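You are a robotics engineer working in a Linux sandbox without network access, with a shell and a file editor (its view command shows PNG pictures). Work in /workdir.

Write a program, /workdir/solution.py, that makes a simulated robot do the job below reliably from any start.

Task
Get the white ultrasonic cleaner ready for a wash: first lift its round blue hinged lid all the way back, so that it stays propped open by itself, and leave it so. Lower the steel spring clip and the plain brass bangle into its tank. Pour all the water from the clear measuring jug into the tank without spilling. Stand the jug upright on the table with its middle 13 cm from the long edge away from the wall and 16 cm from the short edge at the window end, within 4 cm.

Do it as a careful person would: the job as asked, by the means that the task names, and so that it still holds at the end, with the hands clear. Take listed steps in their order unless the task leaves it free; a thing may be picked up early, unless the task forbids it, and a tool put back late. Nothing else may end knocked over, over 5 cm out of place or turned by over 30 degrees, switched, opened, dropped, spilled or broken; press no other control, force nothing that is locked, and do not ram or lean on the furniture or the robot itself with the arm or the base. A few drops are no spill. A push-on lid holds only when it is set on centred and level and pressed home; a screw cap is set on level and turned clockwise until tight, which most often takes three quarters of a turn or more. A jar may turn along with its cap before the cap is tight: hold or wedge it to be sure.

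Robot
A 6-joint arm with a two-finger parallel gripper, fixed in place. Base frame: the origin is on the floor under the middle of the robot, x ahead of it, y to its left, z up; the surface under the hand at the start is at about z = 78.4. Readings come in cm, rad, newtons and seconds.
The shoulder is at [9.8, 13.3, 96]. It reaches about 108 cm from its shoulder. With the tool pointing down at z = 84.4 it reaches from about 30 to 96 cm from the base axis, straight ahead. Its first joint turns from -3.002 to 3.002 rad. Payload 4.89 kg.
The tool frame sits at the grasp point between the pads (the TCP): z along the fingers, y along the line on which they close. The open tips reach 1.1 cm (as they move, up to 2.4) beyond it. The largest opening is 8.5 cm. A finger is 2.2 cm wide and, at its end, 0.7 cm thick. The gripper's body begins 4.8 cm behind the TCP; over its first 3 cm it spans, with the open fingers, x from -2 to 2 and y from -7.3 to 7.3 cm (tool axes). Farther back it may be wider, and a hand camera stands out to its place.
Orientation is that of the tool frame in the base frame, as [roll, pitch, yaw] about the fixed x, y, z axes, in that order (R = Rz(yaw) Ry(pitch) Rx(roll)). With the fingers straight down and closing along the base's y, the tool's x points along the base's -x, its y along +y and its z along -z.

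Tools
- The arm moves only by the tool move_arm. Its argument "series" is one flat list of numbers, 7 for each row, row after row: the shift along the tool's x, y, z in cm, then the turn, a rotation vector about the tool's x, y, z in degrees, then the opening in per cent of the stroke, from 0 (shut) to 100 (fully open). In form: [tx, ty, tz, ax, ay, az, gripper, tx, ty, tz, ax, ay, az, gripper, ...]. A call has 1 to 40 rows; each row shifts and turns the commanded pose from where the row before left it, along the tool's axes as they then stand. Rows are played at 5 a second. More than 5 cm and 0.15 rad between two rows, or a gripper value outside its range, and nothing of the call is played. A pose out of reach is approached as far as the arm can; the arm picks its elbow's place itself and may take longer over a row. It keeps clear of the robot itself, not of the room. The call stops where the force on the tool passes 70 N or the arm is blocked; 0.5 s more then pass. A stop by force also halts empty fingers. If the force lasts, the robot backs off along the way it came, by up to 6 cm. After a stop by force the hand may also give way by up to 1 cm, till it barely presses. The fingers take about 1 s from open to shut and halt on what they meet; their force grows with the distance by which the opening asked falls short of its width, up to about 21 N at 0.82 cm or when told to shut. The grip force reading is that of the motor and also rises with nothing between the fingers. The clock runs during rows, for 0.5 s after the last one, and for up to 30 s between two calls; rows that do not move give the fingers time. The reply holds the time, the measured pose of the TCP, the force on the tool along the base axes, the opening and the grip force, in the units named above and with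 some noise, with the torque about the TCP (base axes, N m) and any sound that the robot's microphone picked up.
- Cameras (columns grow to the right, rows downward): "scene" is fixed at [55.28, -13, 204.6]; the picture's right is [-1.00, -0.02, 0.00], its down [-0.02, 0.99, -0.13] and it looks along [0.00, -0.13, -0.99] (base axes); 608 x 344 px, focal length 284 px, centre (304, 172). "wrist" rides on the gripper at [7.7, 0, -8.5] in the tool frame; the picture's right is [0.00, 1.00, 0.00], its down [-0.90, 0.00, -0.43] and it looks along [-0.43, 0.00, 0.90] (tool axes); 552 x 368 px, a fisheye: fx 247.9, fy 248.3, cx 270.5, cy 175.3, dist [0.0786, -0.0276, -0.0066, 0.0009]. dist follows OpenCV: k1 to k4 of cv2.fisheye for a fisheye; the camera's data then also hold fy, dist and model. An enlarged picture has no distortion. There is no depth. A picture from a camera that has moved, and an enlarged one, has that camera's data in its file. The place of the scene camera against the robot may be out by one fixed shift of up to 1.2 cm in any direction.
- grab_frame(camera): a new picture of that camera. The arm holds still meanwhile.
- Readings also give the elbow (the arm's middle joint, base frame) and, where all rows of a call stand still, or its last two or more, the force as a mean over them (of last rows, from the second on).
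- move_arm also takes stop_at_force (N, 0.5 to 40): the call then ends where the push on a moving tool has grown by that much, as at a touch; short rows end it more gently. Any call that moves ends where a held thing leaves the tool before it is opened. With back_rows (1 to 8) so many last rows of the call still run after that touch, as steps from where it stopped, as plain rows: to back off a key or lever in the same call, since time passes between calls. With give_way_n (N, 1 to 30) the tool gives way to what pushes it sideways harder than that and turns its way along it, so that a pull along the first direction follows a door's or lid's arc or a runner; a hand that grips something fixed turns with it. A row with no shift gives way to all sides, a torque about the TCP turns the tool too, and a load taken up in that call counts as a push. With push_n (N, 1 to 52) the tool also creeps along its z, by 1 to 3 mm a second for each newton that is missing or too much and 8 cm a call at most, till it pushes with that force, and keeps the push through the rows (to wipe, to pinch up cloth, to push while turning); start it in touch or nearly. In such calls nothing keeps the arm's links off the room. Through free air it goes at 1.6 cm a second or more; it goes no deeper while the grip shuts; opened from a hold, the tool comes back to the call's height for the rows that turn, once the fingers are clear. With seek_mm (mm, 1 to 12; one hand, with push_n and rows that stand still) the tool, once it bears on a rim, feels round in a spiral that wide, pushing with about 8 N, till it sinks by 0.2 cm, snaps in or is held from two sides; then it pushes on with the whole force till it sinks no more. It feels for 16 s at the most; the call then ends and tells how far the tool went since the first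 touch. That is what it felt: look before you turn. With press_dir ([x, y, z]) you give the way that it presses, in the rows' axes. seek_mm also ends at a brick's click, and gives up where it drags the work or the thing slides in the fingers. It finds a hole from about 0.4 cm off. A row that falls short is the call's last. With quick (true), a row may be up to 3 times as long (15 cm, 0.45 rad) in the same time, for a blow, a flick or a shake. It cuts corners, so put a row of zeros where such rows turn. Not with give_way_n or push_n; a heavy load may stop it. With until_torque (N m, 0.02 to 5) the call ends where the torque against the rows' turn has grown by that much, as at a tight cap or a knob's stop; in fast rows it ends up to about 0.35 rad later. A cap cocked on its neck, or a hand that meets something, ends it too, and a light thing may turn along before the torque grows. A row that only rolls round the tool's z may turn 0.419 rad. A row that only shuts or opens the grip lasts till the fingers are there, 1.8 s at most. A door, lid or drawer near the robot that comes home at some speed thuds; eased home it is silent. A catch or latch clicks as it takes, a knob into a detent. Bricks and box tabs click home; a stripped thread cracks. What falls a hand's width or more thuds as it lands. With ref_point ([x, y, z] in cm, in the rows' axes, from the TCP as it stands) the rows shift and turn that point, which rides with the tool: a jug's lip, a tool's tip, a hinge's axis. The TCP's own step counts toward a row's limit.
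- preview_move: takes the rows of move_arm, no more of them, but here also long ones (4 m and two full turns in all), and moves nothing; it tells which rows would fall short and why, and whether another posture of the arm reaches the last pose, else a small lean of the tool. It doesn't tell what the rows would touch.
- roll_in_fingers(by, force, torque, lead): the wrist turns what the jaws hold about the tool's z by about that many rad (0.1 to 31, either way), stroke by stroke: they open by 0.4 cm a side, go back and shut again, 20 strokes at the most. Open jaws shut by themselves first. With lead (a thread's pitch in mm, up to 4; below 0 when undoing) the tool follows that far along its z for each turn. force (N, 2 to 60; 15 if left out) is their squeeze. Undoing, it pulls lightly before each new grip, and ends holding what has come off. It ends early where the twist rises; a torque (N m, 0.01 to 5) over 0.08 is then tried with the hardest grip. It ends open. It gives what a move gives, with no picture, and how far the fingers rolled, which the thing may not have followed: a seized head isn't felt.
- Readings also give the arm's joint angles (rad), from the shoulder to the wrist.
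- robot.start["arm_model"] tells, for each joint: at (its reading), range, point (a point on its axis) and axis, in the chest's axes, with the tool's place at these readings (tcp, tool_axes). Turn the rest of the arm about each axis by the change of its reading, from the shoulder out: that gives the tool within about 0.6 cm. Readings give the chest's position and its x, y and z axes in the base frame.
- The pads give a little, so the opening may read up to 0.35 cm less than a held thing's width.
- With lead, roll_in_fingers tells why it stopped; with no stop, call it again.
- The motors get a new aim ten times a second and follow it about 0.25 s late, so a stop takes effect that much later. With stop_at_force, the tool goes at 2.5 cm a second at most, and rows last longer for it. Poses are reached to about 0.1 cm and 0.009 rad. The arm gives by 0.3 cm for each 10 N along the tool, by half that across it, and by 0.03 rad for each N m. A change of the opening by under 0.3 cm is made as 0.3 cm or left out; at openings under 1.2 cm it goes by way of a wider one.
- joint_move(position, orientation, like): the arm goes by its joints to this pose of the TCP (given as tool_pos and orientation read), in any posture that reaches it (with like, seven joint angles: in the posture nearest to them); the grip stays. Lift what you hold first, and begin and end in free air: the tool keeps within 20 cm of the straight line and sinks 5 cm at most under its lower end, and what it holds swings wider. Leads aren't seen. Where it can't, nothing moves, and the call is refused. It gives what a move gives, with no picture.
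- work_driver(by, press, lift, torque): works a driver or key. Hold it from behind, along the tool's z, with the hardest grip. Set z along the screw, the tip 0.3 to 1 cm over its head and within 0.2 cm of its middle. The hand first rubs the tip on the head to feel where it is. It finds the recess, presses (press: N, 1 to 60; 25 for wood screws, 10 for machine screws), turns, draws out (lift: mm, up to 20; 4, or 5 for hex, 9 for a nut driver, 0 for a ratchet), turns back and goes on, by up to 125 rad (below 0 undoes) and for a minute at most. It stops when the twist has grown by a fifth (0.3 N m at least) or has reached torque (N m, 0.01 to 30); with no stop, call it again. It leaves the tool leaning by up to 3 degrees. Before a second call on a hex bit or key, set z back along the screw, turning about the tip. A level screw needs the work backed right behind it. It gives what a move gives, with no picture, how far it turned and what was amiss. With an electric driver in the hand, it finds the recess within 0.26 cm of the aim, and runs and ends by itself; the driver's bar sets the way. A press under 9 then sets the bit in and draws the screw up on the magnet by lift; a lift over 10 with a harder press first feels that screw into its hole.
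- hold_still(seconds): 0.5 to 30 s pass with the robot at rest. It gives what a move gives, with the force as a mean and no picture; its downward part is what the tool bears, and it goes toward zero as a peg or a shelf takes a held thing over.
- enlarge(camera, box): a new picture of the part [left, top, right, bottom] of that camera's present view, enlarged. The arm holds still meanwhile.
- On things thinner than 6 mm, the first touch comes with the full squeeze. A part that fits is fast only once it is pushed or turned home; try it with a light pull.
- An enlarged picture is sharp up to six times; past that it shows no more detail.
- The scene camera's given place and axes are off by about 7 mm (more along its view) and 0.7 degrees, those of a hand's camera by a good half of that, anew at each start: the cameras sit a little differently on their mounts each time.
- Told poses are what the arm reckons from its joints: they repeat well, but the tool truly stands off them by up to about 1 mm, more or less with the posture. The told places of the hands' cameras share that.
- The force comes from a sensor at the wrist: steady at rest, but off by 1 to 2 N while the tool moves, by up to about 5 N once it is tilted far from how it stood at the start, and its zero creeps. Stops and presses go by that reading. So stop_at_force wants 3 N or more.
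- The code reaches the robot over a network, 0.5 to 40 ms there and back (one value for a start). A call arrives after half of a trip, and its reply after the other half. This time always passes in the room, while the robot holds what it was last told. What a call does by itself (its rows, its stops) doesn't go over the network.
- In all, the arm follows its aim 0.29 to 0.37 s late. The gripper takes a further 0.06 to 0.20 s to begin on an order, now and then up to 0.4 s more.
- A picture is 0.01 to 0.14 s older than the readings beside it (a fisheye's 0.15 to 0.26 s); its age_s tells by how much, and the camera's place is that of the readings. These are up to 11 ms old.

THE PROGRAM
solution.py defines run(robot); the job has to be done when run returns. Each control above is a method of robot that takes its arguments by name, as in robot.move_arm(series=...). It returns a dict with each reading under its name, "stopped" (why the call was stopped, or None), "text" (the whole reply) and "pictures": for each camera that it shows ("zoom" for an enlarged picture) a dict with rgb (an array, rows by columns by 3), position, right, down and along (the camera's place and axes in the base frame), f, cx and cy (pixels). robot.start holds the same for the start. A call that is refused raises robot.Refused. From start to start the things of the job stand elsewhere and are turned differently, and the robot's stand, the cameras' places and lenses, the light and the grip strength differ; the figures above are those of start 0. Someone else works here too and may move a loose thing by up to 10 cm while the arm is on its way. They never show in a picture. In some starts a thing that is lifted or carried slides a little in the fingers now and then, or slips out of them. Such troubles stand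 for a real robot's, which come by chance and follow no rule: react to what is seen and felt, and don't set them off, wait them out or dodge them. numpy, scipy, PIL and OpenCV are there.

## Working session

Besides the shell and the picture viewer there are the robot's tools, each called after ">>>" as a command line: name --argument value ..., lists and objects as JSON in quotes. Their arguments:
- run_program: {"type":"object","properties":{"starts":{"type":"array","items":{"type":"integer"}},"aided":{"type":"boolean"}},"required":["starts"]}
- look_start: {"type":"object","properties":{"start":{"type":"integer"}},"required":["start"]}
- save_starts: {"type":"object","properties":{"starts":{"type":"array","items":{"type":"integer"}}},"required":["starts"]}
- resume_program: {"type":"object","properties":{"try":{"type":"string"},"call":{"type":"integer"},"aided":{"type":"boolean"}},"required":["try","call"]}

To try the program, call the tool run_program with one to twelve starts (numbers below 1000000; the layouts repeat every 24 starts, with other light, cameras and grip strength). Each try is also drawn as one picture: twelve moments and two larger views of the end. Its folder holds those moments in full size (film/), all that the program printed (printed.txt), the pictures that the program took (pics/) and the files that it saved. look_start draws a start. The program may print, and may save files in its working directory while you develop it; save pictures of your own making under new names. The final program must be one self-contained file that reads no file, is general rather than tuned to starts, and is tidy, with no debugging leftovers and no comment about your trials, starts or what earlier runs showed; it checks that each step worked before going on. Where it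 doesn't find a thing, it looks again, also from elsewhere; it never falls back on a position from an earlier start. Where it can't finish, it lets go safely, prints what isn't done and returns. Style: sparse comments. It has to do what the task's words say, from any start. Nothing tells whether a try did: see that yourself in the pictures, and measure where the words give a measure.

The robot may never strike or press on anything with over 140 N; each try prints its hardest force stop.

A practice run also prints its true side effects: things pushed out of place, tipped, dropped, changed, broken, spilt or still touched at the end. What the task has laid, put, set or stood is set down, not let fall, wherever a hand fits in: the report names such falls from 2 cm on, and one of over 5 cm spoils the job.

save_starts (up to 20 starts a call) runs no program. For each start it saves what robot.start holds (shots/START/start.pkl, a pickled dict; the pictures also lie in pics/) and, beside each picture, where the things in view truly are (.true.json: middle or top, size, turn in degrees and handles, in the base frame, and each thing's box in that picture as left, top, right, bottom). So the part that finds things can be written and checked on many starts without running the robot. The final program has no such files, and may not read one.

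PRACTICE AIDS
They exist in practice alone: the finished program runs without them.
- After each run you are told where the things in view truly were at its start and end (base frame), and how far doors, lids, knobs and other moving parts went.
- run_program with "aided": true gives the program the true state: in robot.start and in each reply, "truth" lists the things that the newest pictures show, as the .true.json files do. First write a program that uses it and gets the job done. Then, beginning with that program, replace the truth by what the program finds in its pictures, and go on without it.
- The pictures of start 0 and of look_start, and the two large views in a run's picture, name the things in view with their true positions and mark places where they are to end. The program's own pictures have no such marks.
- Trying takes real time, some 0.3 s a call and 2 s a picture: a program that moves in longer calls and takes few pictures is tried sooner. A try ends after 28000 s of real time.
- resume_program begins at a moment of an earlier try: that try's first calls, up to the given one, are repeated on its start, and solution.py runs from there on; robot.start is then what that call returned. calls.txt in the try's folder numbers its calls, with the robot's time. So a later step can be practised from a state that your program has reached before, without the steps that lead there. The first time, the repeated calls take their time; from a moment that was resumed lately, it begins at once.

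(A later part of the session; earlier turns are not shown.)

```bash
cd /workdir && grep -v "^  \[\|^        " runs/017_start8/log.txt | cut -c1-170 | head -70; echo; grep -v "^  \[\|^        " runs/017_start14/log.txt | cut -c1-170 | sed -n '1,200p' | grep -v "clip_shapes @search\|brass_rings @search" | head -90
```

```text
    spot_lid @measure_cleaner (<63.13 -29.45 78.00 y-0.2 t0> 0.79)
    calibrate @measure_cleaner (<63.01 -29.04 78.00 y0.0 t0> <0.19 -0.10 0.13 y0.1 t0> 0.82)
    =measure_cleaner @find_cleaner True
    spot_corner @find_table (<41.17 -70.44 78.00 y0.8 t0> 0.25)
    spot_corner @find_table (<40.51 -69.00 78.00 y-1.5 t0> 0.27)
    spot_corner @find_table (<40.51 -69.00 78.00 y-1.5 t0> 0.28)
    settle @lid_in_place (<62.39 -29.08 78.00 y-0.0 t0> 0.58) moved 0.62
    =lid_in_place @open_lid False
    spot_tank @check_tank (<62.87 -29.02 78.00 y0.0 t0> 0.67)
    lid_swing @lid_is_open (0 0.82)
    spot_tank @check_tank (<62.95 -29.03 78.00 y0.0 t0> 0.69)
    lid_swing @lid_is_open (0 0.81)
    =lid_is_open @open_lid False
    spot_lid @measure_cleaner (<63.03 -29.03 78.00 y-0.1 t0> 0.80)
    calibrate @measure_cleaner (<63.00 -29.03 78.00 y-0.1 t0> <0.26 -0.10 0.12 y0.1 t0> 0.82)
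    =measure_cleaner @open_lid True
    settle @lid_in_place (<62.40 -29.07 78.00 y-0.2 t0> 0.56) moved 0.60
    =lid_in_place @open_lid True
    spot_tank @check_tank (<62.84 -29.07 78.00 y-0.1 t0> 0.89)
    lid_swing @lid_is_open (102 0.58)
    =lid_is_open @open_lid True
    clip_shapes @search ((0.37 <70.01 -73.18 78.00 y-6.0 t0>) (0.32 <65.33 -80.14 78.00 y174.0 t0>))
    clip_shapes @search ((0.35 <96.89 -74.50 78.00 y-150.0 t0>) (0.35 <69.89 -73.18 78.00 y-6.0 t0>))
    clip_shapes @search ((0.35 <48.94 -10.29 78.00 y-12.0 t0>) (0.32 <71.50 -19.05 78.00 y-90.0 t0>))
    clip_shapes @search ((0.32 <71.50 -19.05 78.00 y-90.0 t0>) (0.28 <71.02 -31.77 78.00 y-6.0 t0>))
    clip_shapes @search ((0.54 <75.40 21.32 78.00 y-6.0 t0>) (0.51 <66.88 9.92 78.00 y90.0 t0>))
    clip_shapes @search ((0.52 <75.40 21.32 78.00 y-6.0 t0>) (0.33 <69.76 17.96 78.00 y168.0 t0>))
    clip_shapes @search ((0.72 <75.51 20.81 78.00 y-12.0 t0>) (0.43 <66.75 10.37 78.00 y-90.0 t0>))
    clip_shapes @search ((0.72 <75.51 20.93 78.00 y-12.0 t0>) (0.37 <69.15 11.93 78.00 y-174.0 t0>))
    clip_shapes @search ((0.47 <51.53 64.12 78.00 y0.0 t0>) (0.40 <52.85 62.08 78.00 y90.0 t0>))
    clip_shapes @search ((0.40 <74.09 47.56 78.00 y0.0 t0>) (0.32 <72.53 51.28 78.00 y-90.0 t0>))
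    clip_shapes @locate_piece:clip ((0.84 <75.71 20.91 78.30 y-12.0 t0>) (0.39 <69.71 18.01 78.30 y180.0 t0>))
    clip_shapes @locate_piece:clip ((0.76 <75.71 21.11 78.30 y-12.0 t0>) (0.35 <69.51 22.61 78.30 y180.0 t0>))
    settle @locate_piece:clip (<75.55 20.94 78.53 y-12.0 t0> 0.77) moved 0.03
    =locate_piece @search <75.55 20.94 78.53 y-12.0 t0>
    clip_shapes @take:clip ((0.83 <75.73 20.99 78.53 y-12.0 t0>) (0.27 <71.05 21.33 78.53 y-180.0 t0>))
    =take @put_in:clip True
    spot_tank @check_tank (<63.04 -29.03 78.00 y-0.1 t0> 0.83)
    =lower_in @put_in:clip True
    spot_tank @check_tank (<62.97 -29.04 78.00 y-0.1 t0> 0.89)
    clip_shapes @tank_holds:clip ((0.72 <63.45 -29.68 82.70 y-0.1 t0>) (0.37 <59.77 -29.68 82.70 y179.9 t0>))
    =tank_holds @put_in:clip True
    brass_rings @search ((0.39 <44.93 -58.18 78.00 y0.0 t0>) (0.28 <45.17 -46.42 78.00 y0.0 t0>))
    brass_rings @search ((0.18 <65.09 -48.94 78.00 y0.0 t0>) (0.15 <70.73 -47.74 78.00 y0.0 t0>))
    brass_rings @search ((0.13 <72.70 -14.97 78.00 y0.0 t0>) (0.13 <72.10 -34.77 78.00 y0.0 t0>))
    brass_rings @search ((0.20 <66.22 -33.81 78.00 y0.0 t0>) (0.14 <72.58 -14.97 78.00 y0.0 t0>))
    brass_rings @search ((0.25 <64.24 21.56 78.00 y0.0 t0>) (0.16 <64.84 15.68 78.00 y0.0 t0>))
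    brass_rings @search ((0.18 <67.36 16.88 78.00 y0.0 t0>) (0.14 <99.64 -15.16 78.00 y0.0 t0>))
    brass_rings @search ((0.21 <80.43 45.17 78.00 y0.0 t0>) (0.17 <64.23 28.97 78.00 y0.0 t0>))
    brass_rings @search ((0.14 <99.75 12.89 78.00 y0.0 t0>) (0.14 <80.43 45.17 78.00 y0.0 t0>))
    brass_rings @search ((0.10 <84.53 52.36 78.00 y0.0 t0>) (0.09 <48.05 36.16 78.00 y0.0 t0>))
    brass_rings @search ((0.16 <95.69 69.64 78.00 y0.0 t0>) (0.15 <91.85 73.72 78.00 y0.0 t0>))
    brass_rings @locate_piece:bangle ((0.30 <53.03 -55.38 78.30 y0.0 t0>) (0.16 <61.03 -53.38 78.30 y0.0 t0>))
    brass_rings @locate_piece:bangle ((0.30 <57.03 -53.48 78.30 y0.0 t0>) (0.16 <57.03 -46.48 78.30 y0.0 t0>))
    =locate_piece @search None
    brass_rings @locate_piece:bangle ((0.33 <53.47 -59.82 78.30 y0.0 t0>) (0.25 <56.67 -47.82 78.30 y0.0 t0>))
    brass_rings @locate_piece:bangle ((0.41 <57.37 -56.72 78.30 y0.0 t0>) (0.30 <57.17 -44.02 78.30 y0.0 t0>))
    =locate_piece @search None
    brass_rings @locate_piece:bangle ((0.15 <66.14 23.86 78.30 y0.0 t0>) (0.15 <65.64 29.56 78.30 y0.0 t0>))
    brass_rings @locate_piece:bangle ((0.19 <66.14 15.36 78.30 y0.0 t0>) (0.18 <65.04 20.96 78.30 y0.0 t0>))
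    =locate_piece @search None
    brass_rings @search ((0.36 <46.23 -57.81 78.00 y0.0 t0>) (0.23 <46.59 -46.29 78.00 y0.0 t0>))
    brass_rings @search ((0.23 <72.15 -22.41 78.00 y0.0 t0>) (0.21 <66.27 -23.13 78.00 y0.0 t0>))
    brass_rings @search ((0.10 <77.19 -18.81 78.00 y0.0 t0>) (0.09 <47.91 6.99 78.00 y0.0 t0>))
    brass_rings @search ((0.30 <94.71 -32.25 78.00 y0.0 t0>) (0.13 <99.87 5.91 78.00 y0.0 t0>))
    brass_rings @search ((0.15 <65.12 15.05 78.00 y0.0 t0>) (0.15 <64.52 24.41 78.00 y0.0 t0>))
    brass_rings @search ((0.25 <67.28 15.89 78.00 y0.0 t0>) (0.12 <104.48 -4.99 78.00 y0.0 t0>))
    brass_rings @search ((0.19 <61.05 25.10 78.00 y0.0 t0>) (0.18 <59.25 30.62 78.00 y0.0 t0>))
    brass_rings @search ((0.13 <105.09 23.78 78.00 y0.0 t0>) (0.12 <99.81 26.90 78.00 y0.0 t0>))
    brass_rings @locate_piece:bangle ((0.30 <52.83 -55.51 78.30 y0.0 t0>) (0.24 <61.43 -66.11 78.30 y0.0 t0>))

    spot_lid @measure_cleaner (<64.87 30.93 78.00 y45.4 t0> 0.76)
    calibrate @measure_cleaner (<65.02 31.10 78.00 y45.4 t0> <0.19 0.50 -0.33 y0.1 t0> 0.82)
    =measure_cleaner @find_cleaner True
    spot_corner @find_table (<79.11 -13.53 78.00 y46.1 t0> 0.22)
    spot_corner @find_table (<78.02 -13.02 78.00 y45.4 t0> 0.27)
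    spot_corner @find_table (<78.02 -13.02 78.00 y45.4 t0> 0.27)
    settle @lid_in_place (<64.60 30.72 78.00 y45.3 t0> 0.62) moved 0.56
    =lid_in_place @open_lid True
    spot_tank @check_tank (<64.91 30.94 78.00 y45.4 t0> 0.89)
    lid_swing @lid_is_open (99 0.60)
    =lid_is_open @open_lid True
    clip_shapes @locate_piece:clip ((0.78 <38.55 75.39 78.30 y36.0 t0>) (0.40 <40.25 62.29 78.30 y-42.0 t0>))
    clip_shapes @locate_piece:clip ((0.75 <38.45 75.49 78.30 y36.0 t0>) (0.32 <29.95 75.89 78.30 y-120.0 t0>))
    settle @locate_piece:clip (<38.53 75.34 78.45 y33.8 t0> 0.75) moved 0.07
    =locate_piece @search <38.53 75.34 78.45 y33.8 t0>
    clip_shapes @take:clip ((0.78 <38.73 75.48 78.45 y33.8 t0>) (0.26 <35.17 72.32 78.45 y-134.2 t0>))
    =take @put_in:clip True
    spot_tank @check_tank (<65.04 31.06 78.00 y45.4 t0> 0.82)
    =lower_in @put_in:clip True
    spot_tank @check_tank (<65.04 31.07 78.00 y45.4 t0> 0.88)
    clip_shapes @tank_holds:clip ((0.72 <65.56 30.79 82.70 y45.4 t0>) (0.33 <63.19 28.40 82.70 y-134.6 t0>))
    =tank_holds @put_in:clip True
    brass_rings @locate_piece:bangle ((0.29 <76.66 5.90 78.30 y0.0 t0>) (0.12 <85.06 10.10 78.30 y0.0 t0>))
    brass_rings @locate_piece:bangle ((0.29 <77.36 9.90 78.30 y0.0 t0>) (0.18 <88.16 2.70 78.30 y0.0 t0>))
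    =locate_piece @search None
    brass_rings @locate_piece:bangle ((0.20 <24.45 95.09 78.30 y0.0 t0>) (0.20 <42.85 113.19 78.30 y0.0 t0>))
    brass_rings @locate_piece:bangle ((0.20 <10.15 97.19 78.30 y0.0 t0>) (0.19 <12.65 91.99 78.30 y0.0 t0>))
    =locate_piece @search None
!! face @locate_piece:bangle [83.17788895 39.96530462 78.        ] None
    brass_rings @locate_piece:bangle ((0.08 <89.48 56.47 78.30 y0.0 t0>) (0.06 <84.08 54.07 78.30 y0.0 t0>))
    =locate_piece @search None
    brass_rings @locate_piece:bangle ((1.00 <44.15 17.48 78.30 y0.0 t0>) (0.10 <49.95 17.08 78.30 y0.0 t0>))
    brass_rings @locate_piece:bangle ((1.00 <44.15 17.28 78.30 y0.0 t0>) (0.14 <38.45 35.28 78.30 y0.0 t0>))
    settle @locate_piece:bangle (<44.31 17.21 77.53 y0.1 t7> 0.74) moved 0.23
    =locate_piece @search <44.31 17.21 77.53 y0.1 t7>
    brass_rings @take:bangle ((0.99 <44.63 17.45 77.55 y0.1 t7>) (0.20 <50.39 16.02 77.25 y0.1 t7>))
    =take @put_in:bangle True
    spot_tank @check_tank (<65.06 31.10 78.00 y45.4 t0> 0.83)
    =lower_in @put_in:bangle True
    spot_tank @check_tank (<65.03 31.08 78.00 y45.4 t0> 0.89)
    brass_rings @tank_holds:bangle ((0.96 <66.39 30.97 82.70 y45.4 t0>) (0.12 <70.66 26.87 82.70 y45.4 t0>))
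    =tank_holds @put_in:bangle True
    spot_jug @locate_jug (<64.68 31.86 78.00 y18.1 t0> 0.29)
    spot_jug @locate_jug (<64.92 30.28 78.00 y92.2 t0> 0.32)
    =locate_jug @search None
    spot_jug @locate_jug (<90.07 19.95 78.00 y138.0 t0> 0.63)
    =locate_jug @search <90.07 19.95 78.00 y138.0 t0>
    settle @take_jug (<90.09 19.98 78.00 y138.0 t0> 0.57) moved 0.04
    =take_jug @move_jug True
    track_jug @watch_jug (<-0.22 -4.84 11.59 y-180.0 t176> 0.52)
    track_jug @watch_jug (<0.10 -4.55 12.10 y-176.7 t175> 0.60)
    track_jug @watch_jug (<-1.47 -4.94 11.14 y-174.1 t171> 0.49)
    =move_jug @empty_jug None
    spot_jug @locate_jug (<81.65 -1.31 78.00 y-71.0 t0> 0.16)
    spot_jug @locate_jug (<82.77 -1.10 78.00 y164.6 t0> 0.30)
    =locate_jug @search None
    spot_jug @locate_jug (<64.89 30.42 78.00 y80.7 t0> 0.30)
    spot_jug @locate_jug (<64.58 30.95 78.00 y45.3 t0> 0.32)
    =locate_jug @search None
    spot_jug @locate_jug (<82.42 0.38 78.00 y177.4 t0> 0.30)
    spot_jug @locate_jug (<82.62 -1.53 78.00 y168.0 t0> 0.29)
    =locate_jug @search None
    spot_jug @locate_jug (<10.38 98.07 78.00 y-9.7 t0> 0.28)
    spot_jug @locate_jug (<18.74 95.25 78.00 y12.7 t0> 0.28)
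    =locate_jug @search None
    spot_jug @locate_jug (<64.69 30.47 78.00 y68.1 t0> 0.30)
    spot_jug @locate_jug (<64.58 31.00 78.00 y45.5 t0> 0.32)
    =locate_jug @search None
    spot_jug @locate_jug (<25.32 64.73 78.00 y-24.4 t0> 0.28)
    spot_jug @locate_jug (<5.70 80.16 78.00 y163.2 t0> 0.13)
    =locate_jug @search None
    spot_jug @locate_jug (<28.42 74.87 78.00 y137.5 t0> 0.26)
    spot_jug @locate_jug (<24.73 65.48 78.00 y-54.9 t0> 0.29)
    =locate_jug @search None
    spot_jug @locate_jug (<64.65 30.89 78.00 y68.2 t0> 0.30)
    spot_jug @locate_jug (<64.59 31.02 78.00 y45.3 t0> 0.33)
    =locate_jug @search None
    spot_jug @locate_jug (<82.84 0.14 78.00 y128.3 t0> 0.28)
    spot_jug @locate_jug (<82.46 -1.38 78.00 y166.3 t0> 0.30)
    =locate_jug @search None
    spot_jug @locate_jug (<-8.57 102.32 78.00 y154.7 t0> 0.28)
    spot_jug @locate_jug (<6.95 106.07 78.00 y54.7 t0> 0.25)
    =locate_jug @search None
    =let_go @ None
```

View /workdir/runs/017_start14/film.png

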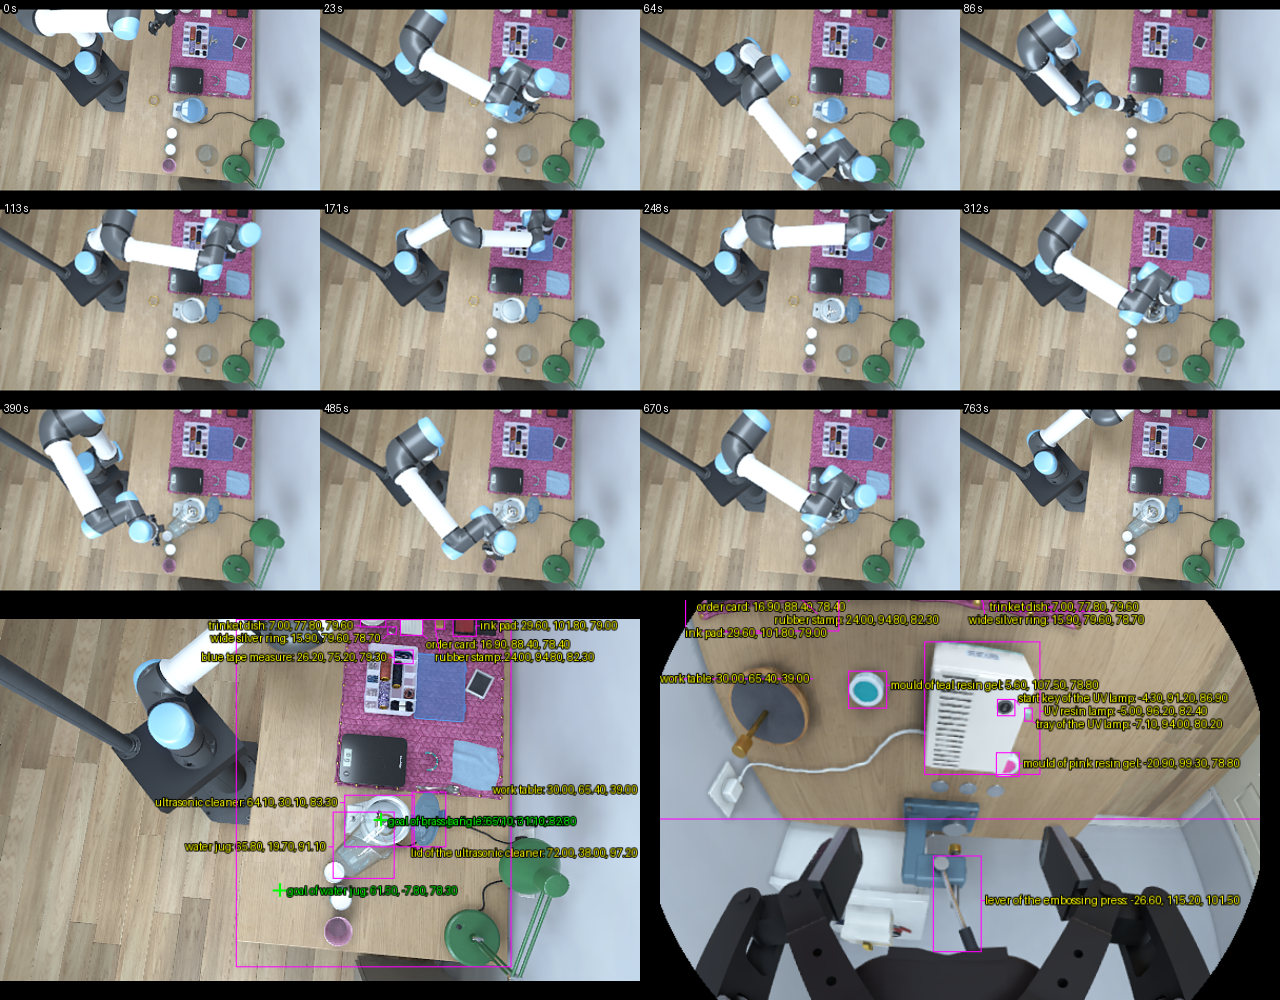

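```bash
cd /workdir && cat build.sh && wc -l src/*.py && cat src/a_geo.py src/b_view.py
```

```text
#!/bin/sh
cd /workdir && cat src/a_geo.py src/b_view.py src/c_see.py src/d_hand.py src/e_task.py > final.py && cat final.py ${1:+src/$1.py} > solution.py && python -m py_compile solution.py && wc -l solution.py
  153 src/a_geo.py
  242 src/aided_task.py
  235 src/b_view.py
  183 src/c_see.py
  144 src/d_hand.py
  480 src/e_task.py
   71 src/spy.py
 1508 total
"""Gets the ultrasonic cleaner ready for a wash.

Lengths are in cm and angles in degrees, save the arm's joints. Poses are 4x4 matrices in the base frame.
"""
import itertools
from collections import namedtuple

import cv2
import numpy as np
from scipy.optimize import least_squares
from scipy.spatial.transform import Rotation

X, Y, Z = np.eye(3)
TABLE = 78.0
JUG_GOAL = (13.0, 16.0)

# The cleaner's frame lies on the table under the tank's middle, x toward the hinge.
LID_RADIUS, LID_HEIGHT, LID_SWING = 7.62, 10.9, 102.0
HINGE = np.array([8.1, 0.0, 11.1])
TANK_RADIUS, TANK_RIM, TANK_FLOOR = 6.15, 10.7, 4.4
# The jug's frame lies at the middle of its foot, x toward the spout.
JUG_HEIGHT, JUG_RIM, JUG_FOOT, JUG_LIP = 14.4, 5.95, 5.1, 7.2
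BANGLE_RADIUS, BANGLE_BAND = 3.05, 0.4

FINGERTIP = 2.4
CAMERA_PLACE = np.array([7.7, 0.0, -8.5])
CAMERA_TILT = 25.5


class Failed(Exception):
    """A step could not be done."""


# ---------------------------------------------------------------- geometry

def unit(v):
    return np.asarray(v, float) / np.linalg.norm(v)


def wrap(angle):
    return (angle + 180.0) % 360.0 - 180.0


def bearing(v):
    return np.degrees(np.arctan2(v[1], v[0]))


def shift(x=0.0, y=0.0, z=0.0):
    pose = np.eye(4)
    pose[:3, 3] = x, y, z
    return pose


def spin(axis, angle):
    pose = np.eye(4)
    pose[:3, :3] = Rotation.from_rotvec(np.radians(angle) * np.asarray(axis)).as_matrix()
    return pose


def flat(x, y, z, yaw):
    return shift(x, y, z) @ spin(Z, yaw)


def downward(x, y, z, yaw):
    """The tool pointing straight down, with its camera toward the bearing yaw."""
    return flat(x, y, z, yaw) @ spin(X, 180)


def place(pose):
    return pose[:3, 3]


def yaw_of(pose):
    return bearing(pose[:3, 0])


def apply(pose, points):
    return np.asarray(points, float) @ pose[:3, :3].T + place(pose)


def inverse(pose):
    return np.linalg.inv(pose)


def at_height(pose, z):
    return shift(z=z - pose[2, 3]) @ pose


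def apart(a, b):
    return np.linalg.norm(place(a)[:2] - place(b)[:2])


def rotvec(a, b):
    return Rotation.from_matrix(a[:3, :3].T @ b[:3, :3]).as_rotvec()


def between(a, b, step, turn):
    """Evenly spaced poses after a, up to and including b."""
    way, swing = place(b) - place(a), np.degrees(rotvec(a, b))
    count = int(np.ceil(max(np.linalg.norm(way) / step, np.linalg.norm(swing) / turn, 1e-6)))
    return [shift(*way * k / count) @ a @ spin(swing, k / count) for k in range(1, count + 1)]


# ---------------------------------------------------------------- the arm

UPPER_ARM, FOREARM, WRIST_SIDE, WRIST_LINK, HAND_LENGTH = 42.5, 39.2, 13.4, 10.0, 24.2
SHOULDER = np.array([6.0, 0.0, 96.0])
JOINT_LOW = np.array([-2.9, -1.6, 0.2, -1.05, 0.2, -2.95])
JOINT_HIGH = np.array([2.9, 1.9, 2.73, 4.65, 2.9, 2.95])
CAMERA_MOUNT = shift(*CAMERA_PLACE) @ spin(Y, -CAMERA_TILT) @ spin(Z, 90)
# Balls that cover the hand: their place in the tool frame, and radius.
HAND_BALLS = np.array([[0, 1.8, -1, 1.5], [0, -1.8, -1, 1.5], [0, 4.4, -6.6, 2.4], [0, -4.4, -6.6, 2.4],
                       [0, 0, -12, 4.6], [0, 0, -17, 4.6], [0, 0, -25, 6.5], [7.7, 0, -10, 3.2]])


def joints_for(pose):
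    """The joint angles that reach a tool pose, or None."""
    x, y, z = pose[:3, :3].T
    wrist = place(pose) - HAND_LENGTH * z - SHOULDER
    span = np.hypot(wrist[0], wrist[1])
    if span < WRIST_SIDE + 1:
        return None
    q1 = np.arctan2(wrist[1], wrist[0]) - np.arcsin(WRIST_SIDE / span)
    ahead, left = np.array([np.cos(q1), np.sin(q1), 0]), np.array([-np.sin(q1), np.cos(q1), 0])
    pitch = np.arctan2(-z @ ahead, -z[2])
    link = np.cos(pitch) * ahead - np.sin(pitch) * Z
    out, up = (wrist - WRIST_LINK * link) @ ahead, (wrist - WRIST_LINK * link)[2]
    bend = (out ** 2 + up ** 2 - UPPER_ARM ** 2 - FOREARM ** 2) / (2 * UPPER_ARM * FOREARM)
    if abs(bend) > 1:
        return None
    q3 = np.arccos(bend)
    q2 = np.arctan2(out, up) - np.arctan2(FOREARM * np.sin(q3), UPPER_ARM + FOREARM * bend)
    q4 = (q2 + q3 - pitch + 1.3) % (2 * np.pi) - 1.3
    return np.array([q1, q2, q3, q4, np.arccos(np.clip(z @ left, -1, 1)), np.arctan2(y @ link, -x @ link)])


def slack(poses):
    """How far the joints stay from their limits along a dense path; negative where it can't be followed."""
    joints = [joints_for(pose) for pose in poses]
    if any(q is None for q in joints):
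        return -1.0
    joints = np.array(joints)
    if len(joints) > 1 and np.abs(np.diff(joints, axis=0)).max() > 2.0:
        return -1.0
    return float(np.minimum(joints - JOINT_LOW, JOINT_HIGH - joints).min())


def reach(pose):
    return np.linalg.norm(place(pose)[:2] - SHOULDER[:2])


def outward(point):
    return bearing(np.asarray(point)[:2] - SHOULDER[:2])


# ---------------------------------------------------------------- pictures

class View:
    """A picture together with its camera. The jaws' opening, where given, tells what the fingers hide."""

    def __init__(self, picture, correction=np.eye(4), opening=None):
        self.lens = {key: picture[key] for key in ("f", "fy", "cx", "cy", "dist", "model") if key in picture}
        self.told = np.eye(4)
        self.told[:3] = np.column_stack([picture[key] for key in ("right", "down", "along", "position")])
        self.pose = self.told @ correction
        self.opening = opening
        self.image = cv2.GaussianBlur(np.asarray(picture["rgb"], np.float32), (0, 0), 0.7)

    def project(self, points, pose=None):
        x, y, z = np.moveaxis(apply(inverse(self.pose if pose is None else pose), points), -1, 0)
        lens = self.lens
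        if lens.get("model") == "fisheye":
            radius = np.hypot(x, y) + 1e-9
            angle = np.minimum(np.arctan2(radius, z), 1.5)
            scale = angle * np.polyval([*lens["dist"][::-1], 1], angle ** 2) / radius
        else:
            scale = 1 / np.maximum(z, 1e-3)
        return np.stack([lens["cx"] + lens["f"] * x * scale, lens["cy"] + lens.get("fy", lens["f"]) * y * scale], -1)

    def shows(self, points):
        pixels = self.project(points)
        shown = np.all((pixels > 2) & (pixels < np.array(self.image.shape[1::-1]) - 3), -1)
        if self.lens.get("model") == "fisheye":
            shown &= np.linalg.norm(pixels - [self.lens["cx"], self.lens["cy"]], axis=-1) < 1.1 * self.lens["f"]
        if self.opening is not None:
            ray = apply(CAMERA_MOUNT @ inverse(self.told), points) - CAMERA_PLACE
            tip = np.interp(self.opening, [0, 5, 8.5], [FINGERTIP, 2.1, 1.1]) + 0.3
            for face in (1.3, -1.1):
                part = (face - CAMERA_PLACE[0]) / np.minimum(ray[..., 0], -1e-6)
                side = np.abs(ray[..., 1] * part) - self.opening / 2
                back = tip - CAMERA_PLACE[2] - ray[..., 2] * part
                finger = (side > -0.3) & (side < np.interp(back, [2.8, 7], [1.2, 7.5 - self.opening / 2]))
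                shown &= ~((part < 1) & (back > 0) & (finger | (back > 6.8)))
        return shown

    def colours(self, pixels):
        return cv2.remap(self.image, np.float32(pixels), None, cv2.INTER_LINEAR, borderMode=cv2.BORDER_REPLICATE)

    def plan(self, frame, half, step):
        """The picture laid on the frame's xy plane (rows along y, columns along x), and what it shows of it."""
        ticks = np.arange(-round(half / step), round(half / step) + 1) * step
        points = apply(frame, np.stack([*np.meshgrid(ticks, ticks), np.zeros((len(ticks),) * 2)], -1))
        return self.colours(self.project(points)), self.shows(points)


def blueness(image):
    return np.log((image[..., 2] + 10) / (image[..., 0] + 10))


def edge_field(image):
    """The edges' normals as complex numbers of twice their angle; a clean edge gives about 1, be it faint or not."""
    slope = cv2.Sobel(image, -1, 1, 0) + 1j * cv2.Sobel(image, -1, 0, 1)
    square = (slope ** 2).sum(-1)
    layers = np.float32(np.dstack([square.real, square.imag, (np.abs(slope) ** 2).sum(-1)]))
    real, imag, energy = cv2.split(cv2.GaussianBlur(layers, (0, 0), 1.2))
    return (real + 1j * imag) / (energy + 2 * np.median(energy) + 100)


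def correlate(layer, kernel):
    return cv2.filter2D(np.float32(layer), -1, np.float32(kernel), borderType=cv2.BORDER_CONSTANT)


def annulus_mean(layer, shown, inner, outer):
    """The mean of the shown part of a ring round each pixel, and how much of the ring is shown."""
    ticks = np.arange(-int(outer), int(outer) + 1)
    radius = np.hypot(*np.meshgrid(ticks, ticks))
    ring = (radius >= inner) & (radius <= outer)
    share = correlate(shown, ring / ring.sum())
    return correlate(layer * shown, ring / ring.sum()) / np.maximum(share, 0.05), share


def peaks(score, frame, step, count, spacing):
    """The best places of a plan's score map, as (score, pose, index)."""
    score, found = score.copy(), []
    for _ in range(count):
        row, column = np.unravel_index(score.argmax(), score.shape)
        x, y = (np.array([column, row]) - len(score) // 2) * step
        found.append((float(score[row, column]), frame @ shift(x, y), (row, column)))
        cv2.circle(score, (int(column), int(row)), int(spacing / step), -9.0, -1)
    return found


# ---------------------------------------------------------------- outlines

# An outline is an array of short strokes, each given by its two ends: (strokes, 2, 3).

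def line(corners, count):
    """Strokes along the sides between the corners, so many to each."""
    corners = np.asarray(corners, float)
    parts = (np.arange(count)[:, None, None] + np.array([[0.45], [0.55]])) / count
    return np.concatenate([a + parts * (b - a) for a, b in zip(corners, corners[1:])])


def arc(radius, z, first=0, last=360, count=60, x=0.0):
    angles = np.radians(first + (last - first) * (np.arange(count)[:, None] + [0.45, 0.55]) / count)
    return np.stack([x + radius * np.cos(angles), radius * np.sin(angles), np.full_like(angles, z)], -1)


def mirrored(*parts):
    half = np.concatenate(parts)
    return np.concatenate([half, half * [1, -1, 1]])


def tube(core, eye, radius, flat_width=0.0):
    """The two sides of a rod along the core, as seen from the eye; a flat rod is wider along y."""
    side = np.cross(core[:, 1] - core[:, 0], core.mean(1) - eye)
    side /= np.linalg.norm(side, axis=1, keepdims=True)
    side = radius * side + flat_width * np.sign(side) * Y
    return np.concatenate([core + side[:, None], core - side[:, None]])


def scan(views, outline, frame, half, step, yaws=(0,)):
    """How well a level outline fits at each place of the frame's plan: the best score and its yaw."""
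    heights = np.round(outline[:, 0, 2])
    size = int(np.linalg.norm(outline[..., :2], axis=-1).max() / step) + 2
    total, weight = 0.0, 0.0
    for height in np.unique(heights):
        strokes = outline[heights == height]
        field, seen = 0.0, 0.0
        for view in views:
            image, shown = view.plan(frame @ shift(z=strokes[..., 2].mean()), half, step)
            field, seen = field + edge_field(image) * shown, seen + shown
        field = field / np.maximum(seen, 1)
        scores = []
        for yaw in yaws:
            ends = (strokes[..., 0] + 1j * strokes[..., 1]) * np.exp(1j * np.radians(yaw)) / step
            normal = -np.exp(2j * np.angle(ends[:, 1] - ends[:, 0]))
            kernel = np.zeros((2 * size + 1,) * 2, complex)
            middle = np.round(ends.mean(1))
            np.add.at(kernel, (size + middle.imag.astype(int), size + middle.real.astype(int)), normal)
            scores.append(correlate(field.real, kernel.real) + correlate(field.imag, kernel.imag))
        total = total + np.array(scores)
    return total.max(0) / len(outline), np.asarray(yaws)[total.argmax(0)]


def snap(view, strokes, width, camera=None):
    """The edge next to each stroke within so many pixels: its pixel, its normal and how clear it is (0 to 1)."""
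    ends = view.project(strokes, camera)
    along = ends[:, 1] - ends[:, 0]
    along /= np.linalg.norm(along, axis=1, keepdims=True) + 1e-9
    normal = along[:, ::-1] * [-1, 1]
    steps = np.arange(-width - 1.5, width + 1.6, 0.5)
    pixels = ends.mean(1)[:, None] + steps[:, None] * normal[:, None]
    strips = np.array([view.colours(pixels + k * along[:, None]) for k in (-3, -1.5, 0, 1.5, 3)])
    profile = strips.mean(0)
    across = np.linalg.norm(profile[:, 6:] - profile[:, :-6], axis=2)
    lengthwise = np.linalg.norm(strips[2:] - strips[:-2], axis=3).mean(0)[:, 3:-3]
    strength = np.maximum(across - 0.7 * lengthwise, 0)
    best = np.argmax(np.sqrt(strength) * np.exp(-0.5 * (steps[3:-3] / width) ** 2), 1)
    rows = np.arange(len(best))
    clear = strength[rows, best] / (strength[rows, best] + lengthwise[rows, best] + 6)
    return pixels[rows, best + 3], normal, clear


def support(views, outline, pose, width=3):
    """How clearly the views show edges along the outline."""
    total = 0.0
    for view in views:
        strokes = seen_from(outline, pose, view)
        total += np.mean(snap(view, strokes, width)[2] * view.shows(strokes[:, 0]))
    return total / len(views)


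def seen_from(outline, pose, view):
    """The outline in the base frame. One that depends on where it is seen from is a function of that place."""
    return apply(pose, outline(apply(inverse(pose), place(view.pose))) if callable(outline) else outline)


def fit(views, model, spread, widths):
    """Finds the numbers, each within about its spread of 0, that lay an outline on the views' edges.

    model(numbers, view) gives the outline in the base frame and the camera's pose. The second result
    tells how much of the shown outline lies on edges.
    """
    spread = np.asarray(spread, float)
    numbers = np.zeros(len(spread))

    def gaps(numbers, edges):
        placed = (model(numbers, view) for view in views)
        return [((view.project(strokes.mean(1), camera) - pixel) * normal).sum(1)
                for view, (strokes, camera), (pixel, normal, _) in zip(views, placed, edges)]

    for width in widths:
        placed = [model(numbers, view) for view in views]
        edges = [snap(view, strokes, width, camera) for view, (strokes, camera) in zip(views, placed)]
        shown = np.concatenate([view.shows(strokes[:, 0]) for view, (strokes, _) in zip(views, placed)])
        weight = np.concatenate([clear for *_, clear in edges]) * shown

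        def misses(numbers):
            gap = np.concatenate(gaps(numbers, edges)) / (width / 3)
            return np.concatenate([np.sign(gap) * np.sqrt(weight * np.log1p(gap ** 2)), 0.7 * numbers / spread])

        numbers = least_squares(misses, numbers, x_scale=spread, max_nfev=10).x
    near = np.abs(np.concatenate(gaps(numbers, edges))) < 2.0
    return numbers, float((weight * near).sum() / max(shown.sum(), len(shown) / 2))


def meeting(eyes, points):
    """The point nearest to the lines of sight from the eyes through the points."""
    across = [np.eye(3) - np.outer(ray, ray) for ray in (unit(point - eye) for eye, point in zip(eyes, points))]
    return np.linalg.solve(sum(across) + 1e-4 * np.eye(3),
                           sum(a @ eye for a, eye in zip(across, eyes)) + 1e-4 * np.mean(points, 0))


def nudge(numbers):
    """A small move from three shifts and three turns."""
    return shift(*numbers[:3]) @ spin(numbers[3:6], 1)


def settle(views, outline, pose, spread, widths=(10, 6, 4, 3)):
    """The pose near the given one at which the outline fits best, and the fit's quality.

    The spread is for the shifts and turns along the pose's axes; 0 holds one fast.
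    """
    spread = np.asarray(spread, float)
    free = np.eye(6)[spread > 0]

    def model(numbers, view):
        return seen_from(outline, pose @ nudge(numbers @ free), view), view.pose

    numbers, quality = fit(views, model, spread[spread > 0], widths)
    return pose @ nudge(numbers @ free), quality


def ground_seen(view):
    """A frame on the table where the view's middle meets it."""
    eye, along = place(view.pose), view.pose[:3, 2]
    return shift(*eye + along * (TABLE - eye[2]) / along[2])
```

```bash
cd /workdir && cat src/c_see.py
```

```text
# ---------------------------------------------------------------- the cleaner

LID = mirrored(arc(LID_RADIUS, LID_HEIGHT, 22, 160, 36),
               line([[-7.9, 1.61, 11.07], [-9.5, 1.61, 11.07]], 8), line([[-9.83, 0, 11.07], [-9.83, 1.3, 11.07]], 5),
               line([[7.7, 1.85, 11.2], [8.6, 1.85, 11.2]], 5))
TANK = np.concatenate([arc(TANK_RADIUS, TANK_RIM), arc(7.6, TANK_RIM, 25, 335)])


def blue_discs(views, frame, half, step):
    """Where the views show something as blue, round and high as the lid."""
    total = 0.0
    for view in views:
        image, shown = view.plan(frame @ shift(z=LID_HEIGHT), half, step)
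        blue = np.clip(blueness(image), -0.1, 0.45)
        inside, seen_inside = annulus_mean(blue, shown, 0, (LID_RADIUS - 0.4) / step)
        outside, seen_outside = annulus_mean(blue, shown, (LID_RADIUS + 0.4) / step, (LID_RADIUS + 2) / step)
        contrast = (inside - outside) * np.minimum(1, 2 * np.minimum(seen_inside, seen_outside))
        total = total + cv2.dilate(contrast, np.ones((5, 5)))
    return [pose for score, pose, _ in peaks(total, frame, step, 3, 8) if score > 0.2]


def spot_lid(view, near):
    """The shut cleaner's pose from one close view, and the fit's quality."""
    frame = flat(*place(near)[:2], TABLE, 0)
    discs = blue_discs([view], frame, 16, 0.2)
    if not discs:
        return frame, 0.0
    score, yaw = scan([view], LID, discs[0], 13, 0.1, range(0, 360, 3))
    score[annulus_mean(np.ones_like(score), np.ones_like(score), 0, 112)[1] < 0.99] = 0
    _, pose, index = peaks(score, discs[0], 0.1, 1, 1)[0]
    pose, quality = settle([view], LID, pose @ spin(Z, yaw[index]), [0.5, 0.5, 0.5, 0, 0, 3], (8, 4, 3))
    return at_height(pose, TABLE), quality


def spot_tank(view, cleaner, half=20):
    """The open cleaner's pose, found anew near where it stood, and the fit's quality."""
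    score, _ = scan([view], TANK, cleaner, half, 0.1)
    return settle([view], TANK, peaks(score, cleaner, 0.1, 1, 1)[0][1], [0.3, 0.3, 0, 0, 0, 0], (6, 4, 3))


def lid_swing(view, cleaner):
    """How far the lid is open, and how clearly."""
    face = np.stack([arc(radius, LID_HEIGHT)[:, 0] for radius in (2, 4, 6, 7)])
    scores = [support([view], LID, pose, 4) * np.mean(blueness(view.colours(view.project(apply(pose, face)))) > 0.2)
              for pose in (cleaner @ hinged(angle) for angle in range(115))]
    return int(np.argmax(scores)), max(scores)


def hinged(angle):
    return shift(*HINGE) @ spin(Y, angle) @ shift(*-HINGE)


def calibrate(views, cleaner):
    """From several views of the shut lid: the cleaner's pose, how the camera truly sits, and the fit's quality."""
    def model(numbers, view):
        return apply(cleaner @ flat(*numbers[6:8], 0, numbers[8]), LID), view.told @ nudge(numbers)

    numbers, quality = fit(views, model, [0.4] * 6 + [1, 1, 3], (30, 20, 14, 10, 6, 4, 3, 3))
    return cleaner @ flat(*numbers[6:8], 0, numbers[8]), nudge(numbers), quality


# ---------------------------------------------------------------- the table

def spot_corner(views, cleaner, half=50, step=0.25):
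    """The table's corner in front of the cleaner and to its right, and how clear it is.

    Lines on the floor wander from view to view; the top's edges stay where they are.
    """
    frame = cleaner @ shift(-half + 20, -half + 20)
    slopes = []
    for view in views:
        image, shown = view.plan(frame, half, step)
        image = cv2.GaussianBlur(np.log(image + 10), (0, 0), 1.0)
        across = np.array([np.linalg.norm(cv2.Sobel(image, -1, *order), axis=2) for order in ((1, 0), (0, 1))])
        slope = np.sqrt(np.clip(across - across[::-1], 0, 0.5))
        slopes.append(np.where(cv2.erode(np.uint8(shown), np.ones((7, 7))), slope, np.nan))
    slopes = np.sort(slopes, axis=0)
    count = np.isfinite(slopes).sum(0)
    steady = np.where(count >= 2, np.take_along_axis(slopes, (count[None] - 1).clip(0) // 3, 0)[0], 0)
    steady -= np.array([cv2.blur(steady[0], (25, 1)), cv2.blur(steady[1], (1, 25))])
    size, leg, stub, taken = steady.shape[1], int(36 / step), int(12 / step), int(32 / step)
    kernel = np.r_[np.zeros(leg - stub), -np.ones(stub) / stub, np.ones(leg + 1) / leg]
    best = (0.0, frame)
    for yaw in np.arange(-12, 12.1, 0.75):
        turn = cv2.getRotationMatrix2D((size // 2, size // 2), yaw, 1)
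        long, short = (cv2.warpAffine(layer, turn, (size, size)) for layer in steady)
        score = np.sqrt(correlate(long, kernel[:, None]).clip(0) * correlate(short, kernel[None]).clip(0))
        score[-taken:] = score[:, -taken:] = 0
        best = max(best, peaks(score, frame @ spin(Z, yaw), step, 1, 1)[0][:2], key=lambda found: found[0])
    return best[1], best[0]


# ---------------------------------------------------------------- the bangle and the clip

CLIP = mirrored(line([[-2.5, 0, 0.8], [-2.5, 3.8, 0.8]], 12), line([[-2.4, 3.95, 0.8], [-1.05, 3.95, 0.8]], 6),
                line([[-0.95, 3.8, 0.8], [-0.95, 1.3, 0.8]], 10), line([[-0.5, 0.85, 1.2], [0.6, 0.85, 1.4]], 6),
                arc(1.15, 2.1, 0, 130, 12, x=1.65))


def bangle_outline(eye):
    return tube(arc(BANGLE_RADIUS, BANGLE_BAND, count=48), eye, BANGLE_BAND)


def brass_rings(view, frame, half, step=0.12):
    """Where the view shows a yellow ring of the bangle's size on the frame's plane, as (score, pose)."""
    image, shown = view.plan(frame @ shift(z=BANGLE_BAND), half, step)
    yellow = np.log((image[..., :2].min(-1) + 10) / (image[..., 2] + 10)).clip(-0.1) * shown
    band = cv2.morphologyEx(cv2.GaussianBlur(yellow, (0, 0), 1.5), cv2.MORPH_TOPHAT, np.ones((int(1.5 / step),) * 2))
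    band = np.clip((band - 0.04) / 0.12, 0, 1)
    ring, seen = annulus_mean(band, shown, (BANGLE_RADIUS - 0.25) / step, (BANGLE_RADIUS + 0.25) / step)
    inside = annulus_mean(band, shown, 0, (BANGLE_RADIUS - 0.8) / step)[0]
    outside = annulus_mean(band, shown, (BANGLE_RADIUS + 0.8) / step, (BANGLE_RADIUS + 1.6) / step)[0]
    score = (ring - inside - outside) * np.minimum(1, 1.6 * seen)
    return [found[:2] for found in peaks(score, frame, step, 2, 5)]


def clip_shapes(view, frame, half, step=0.12):
    """Where the view shows the clip's outline filled with grey on the frame's plane, as (score, pose)."""
    body = np.concatenate([line([[-1.5, -3.7, 1.2], [-1.5, 3.7, 1.2]], 12), line([[-1, 0, 1.3], [2.6, 0, 2.1]], 12)])
    beside = mirrored(line([[0, 3.8, 0.5], [0, 1.9, 0.5], [3, 1.9, 1.5], [3.6, 0, 2]], 4))
    score, yaw = scan([view], CLIP, frame, half, step, range(0, 360, 6))
    found = []
    for value, pose, index in peaks(score, frame, step, 10, 2.5):
        pose = pose @ spin(Z, yaw[index])
        inside, outside = (np.log(view.colours(view.project(apply(pose, part))) + 10) for part in (body, beside))
        grey, grey_beside = (np.exp(-(np.ptp(part, axis=-1) / 0.25) ** 2).mean() for part in (inside, outside))
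        found.append((value * (0.5 + 0.7 * grey - 0.3 * grey_beside), pose))
    return sorted(found, key=lambda hit: -hit[0])[:2]


# ---------------------------------------------------------------- the jug

JUG_CIRCLES = np.concatenate([arc(JUG_FOOT, 0.2), arc(JUG_RIM, JUG_HEIGHT)])
JUG_SPOUT = mirrored(line([[4.9, 3.45, JUG_HEIGHT], [6.8, 1.0, JUG_HEIGHT]], 8))
JUG_HANDLE = np.concatenate([line([[-6.3, 0, 13.4], [-8.4, 0, 13.4]], 8), line([[-9.4, 0, 11.5], [-9.1, 0, 4.8]], 14)])


def jug_marks(eye):
    """What tells the way that the jug is turned."""
    return np.concatenate([JUG_SPOUT, tube(JUG_HANDLE, eye, 0.42, 0.6)])


def jug_outline(eye):
    flare = JUG_FOOT + (JUG_RIM - JUG_FOOT) * eye[2] / JUG_HEIGHT
    spread = np.degrees(np.arccos(min(flare / np.hypot(eye[0], eye[1]), 1)))
    wall = line([[JUG_FOOT, 0, 0], [JUG_RIM, 0, JUG_HEIGHT]], 18)[1:-2]
    sides = [apply(spin(Z, bearing(eye) + way * spread), wall) for way in (1, -1)]
    return np.concatenate([arc(JUG_FOOT, 0.2, count=40), arc(JUG_RIM, JUG_HEIGHT, 40, 320), jug_marks(eye), *sides])


def jug_shapes(views, frame, half, step=0.12):
    """Where the views show the jug's foot and rim, as (score, pose)."""
    return [found[:2] for found in peaks(scan(views, JUG_CIRCLES, frame, half, step)[0], frame, step, 3, 5)]


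def spot_jug(views, near):
    """The standing jug's pose from close views, and the fit's quality."""
    pose = jug_shapes(views, flat(*place(near)[:2], TABLE, 0), 22, 0.1)[0][1]
    pose, _ = settle(views, JUG_CIRCLES, pose, [0.3, 0.3, 0, 0, 0, 0], (5, 3))
    yaw = max(range(0, 360, 3), key=lambda yaw: support(views, jug_marks, pose @ spin(Z, yaw)))
    return settle(views, jug_outline, pose @ spin(Z, yaw), [0.3, 0.3, 0, 0, 0, 3], (6, 4, 3))


def water_tint(views, jug):
    """How much bluer the jug's bottom looks than the table round it."""
    bottom, round_it = (apply(jug, arc(radius, 0.5)) for radius in (3.0, JUG_FOOT + 1.5))
    return float(np.median([np.median(blueness(view.colours(view.project(bottom))))
                            - np.median(blueness(view.colours(view.project(round_it)))) for view in views]))


def track_jug(view, tool, held):
    """The jug's pose in the tool frame, after it may have slid and turned between the pads, and the fit's quality."""
    def outline(eye):
        return apply(held, jug_outline(apply(inverse(held), eye)))

    slides = [shift(x, 0, z) @ spin(Y, turn)
              for x, z, turn in itertools.product(np.arange(-1.5, 1.6, 0.5), np.arange(-0.5, 2.1, 0.5), range(-16, 17, 2))]
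    slides.sort(key=lambda slide: -support([view], outline, tool @ slide))
    fits = [settle([view], outline, tool @ slide, [0.4, 0.1, 0.4, 1, 3, 1], (5, 3)) for slide in [np.eye(4)] + slides[:4]]
    pose, quality = max(fits, key=lambda found: found[1])
    return inverse(tool) @ pose @ held, quality
```

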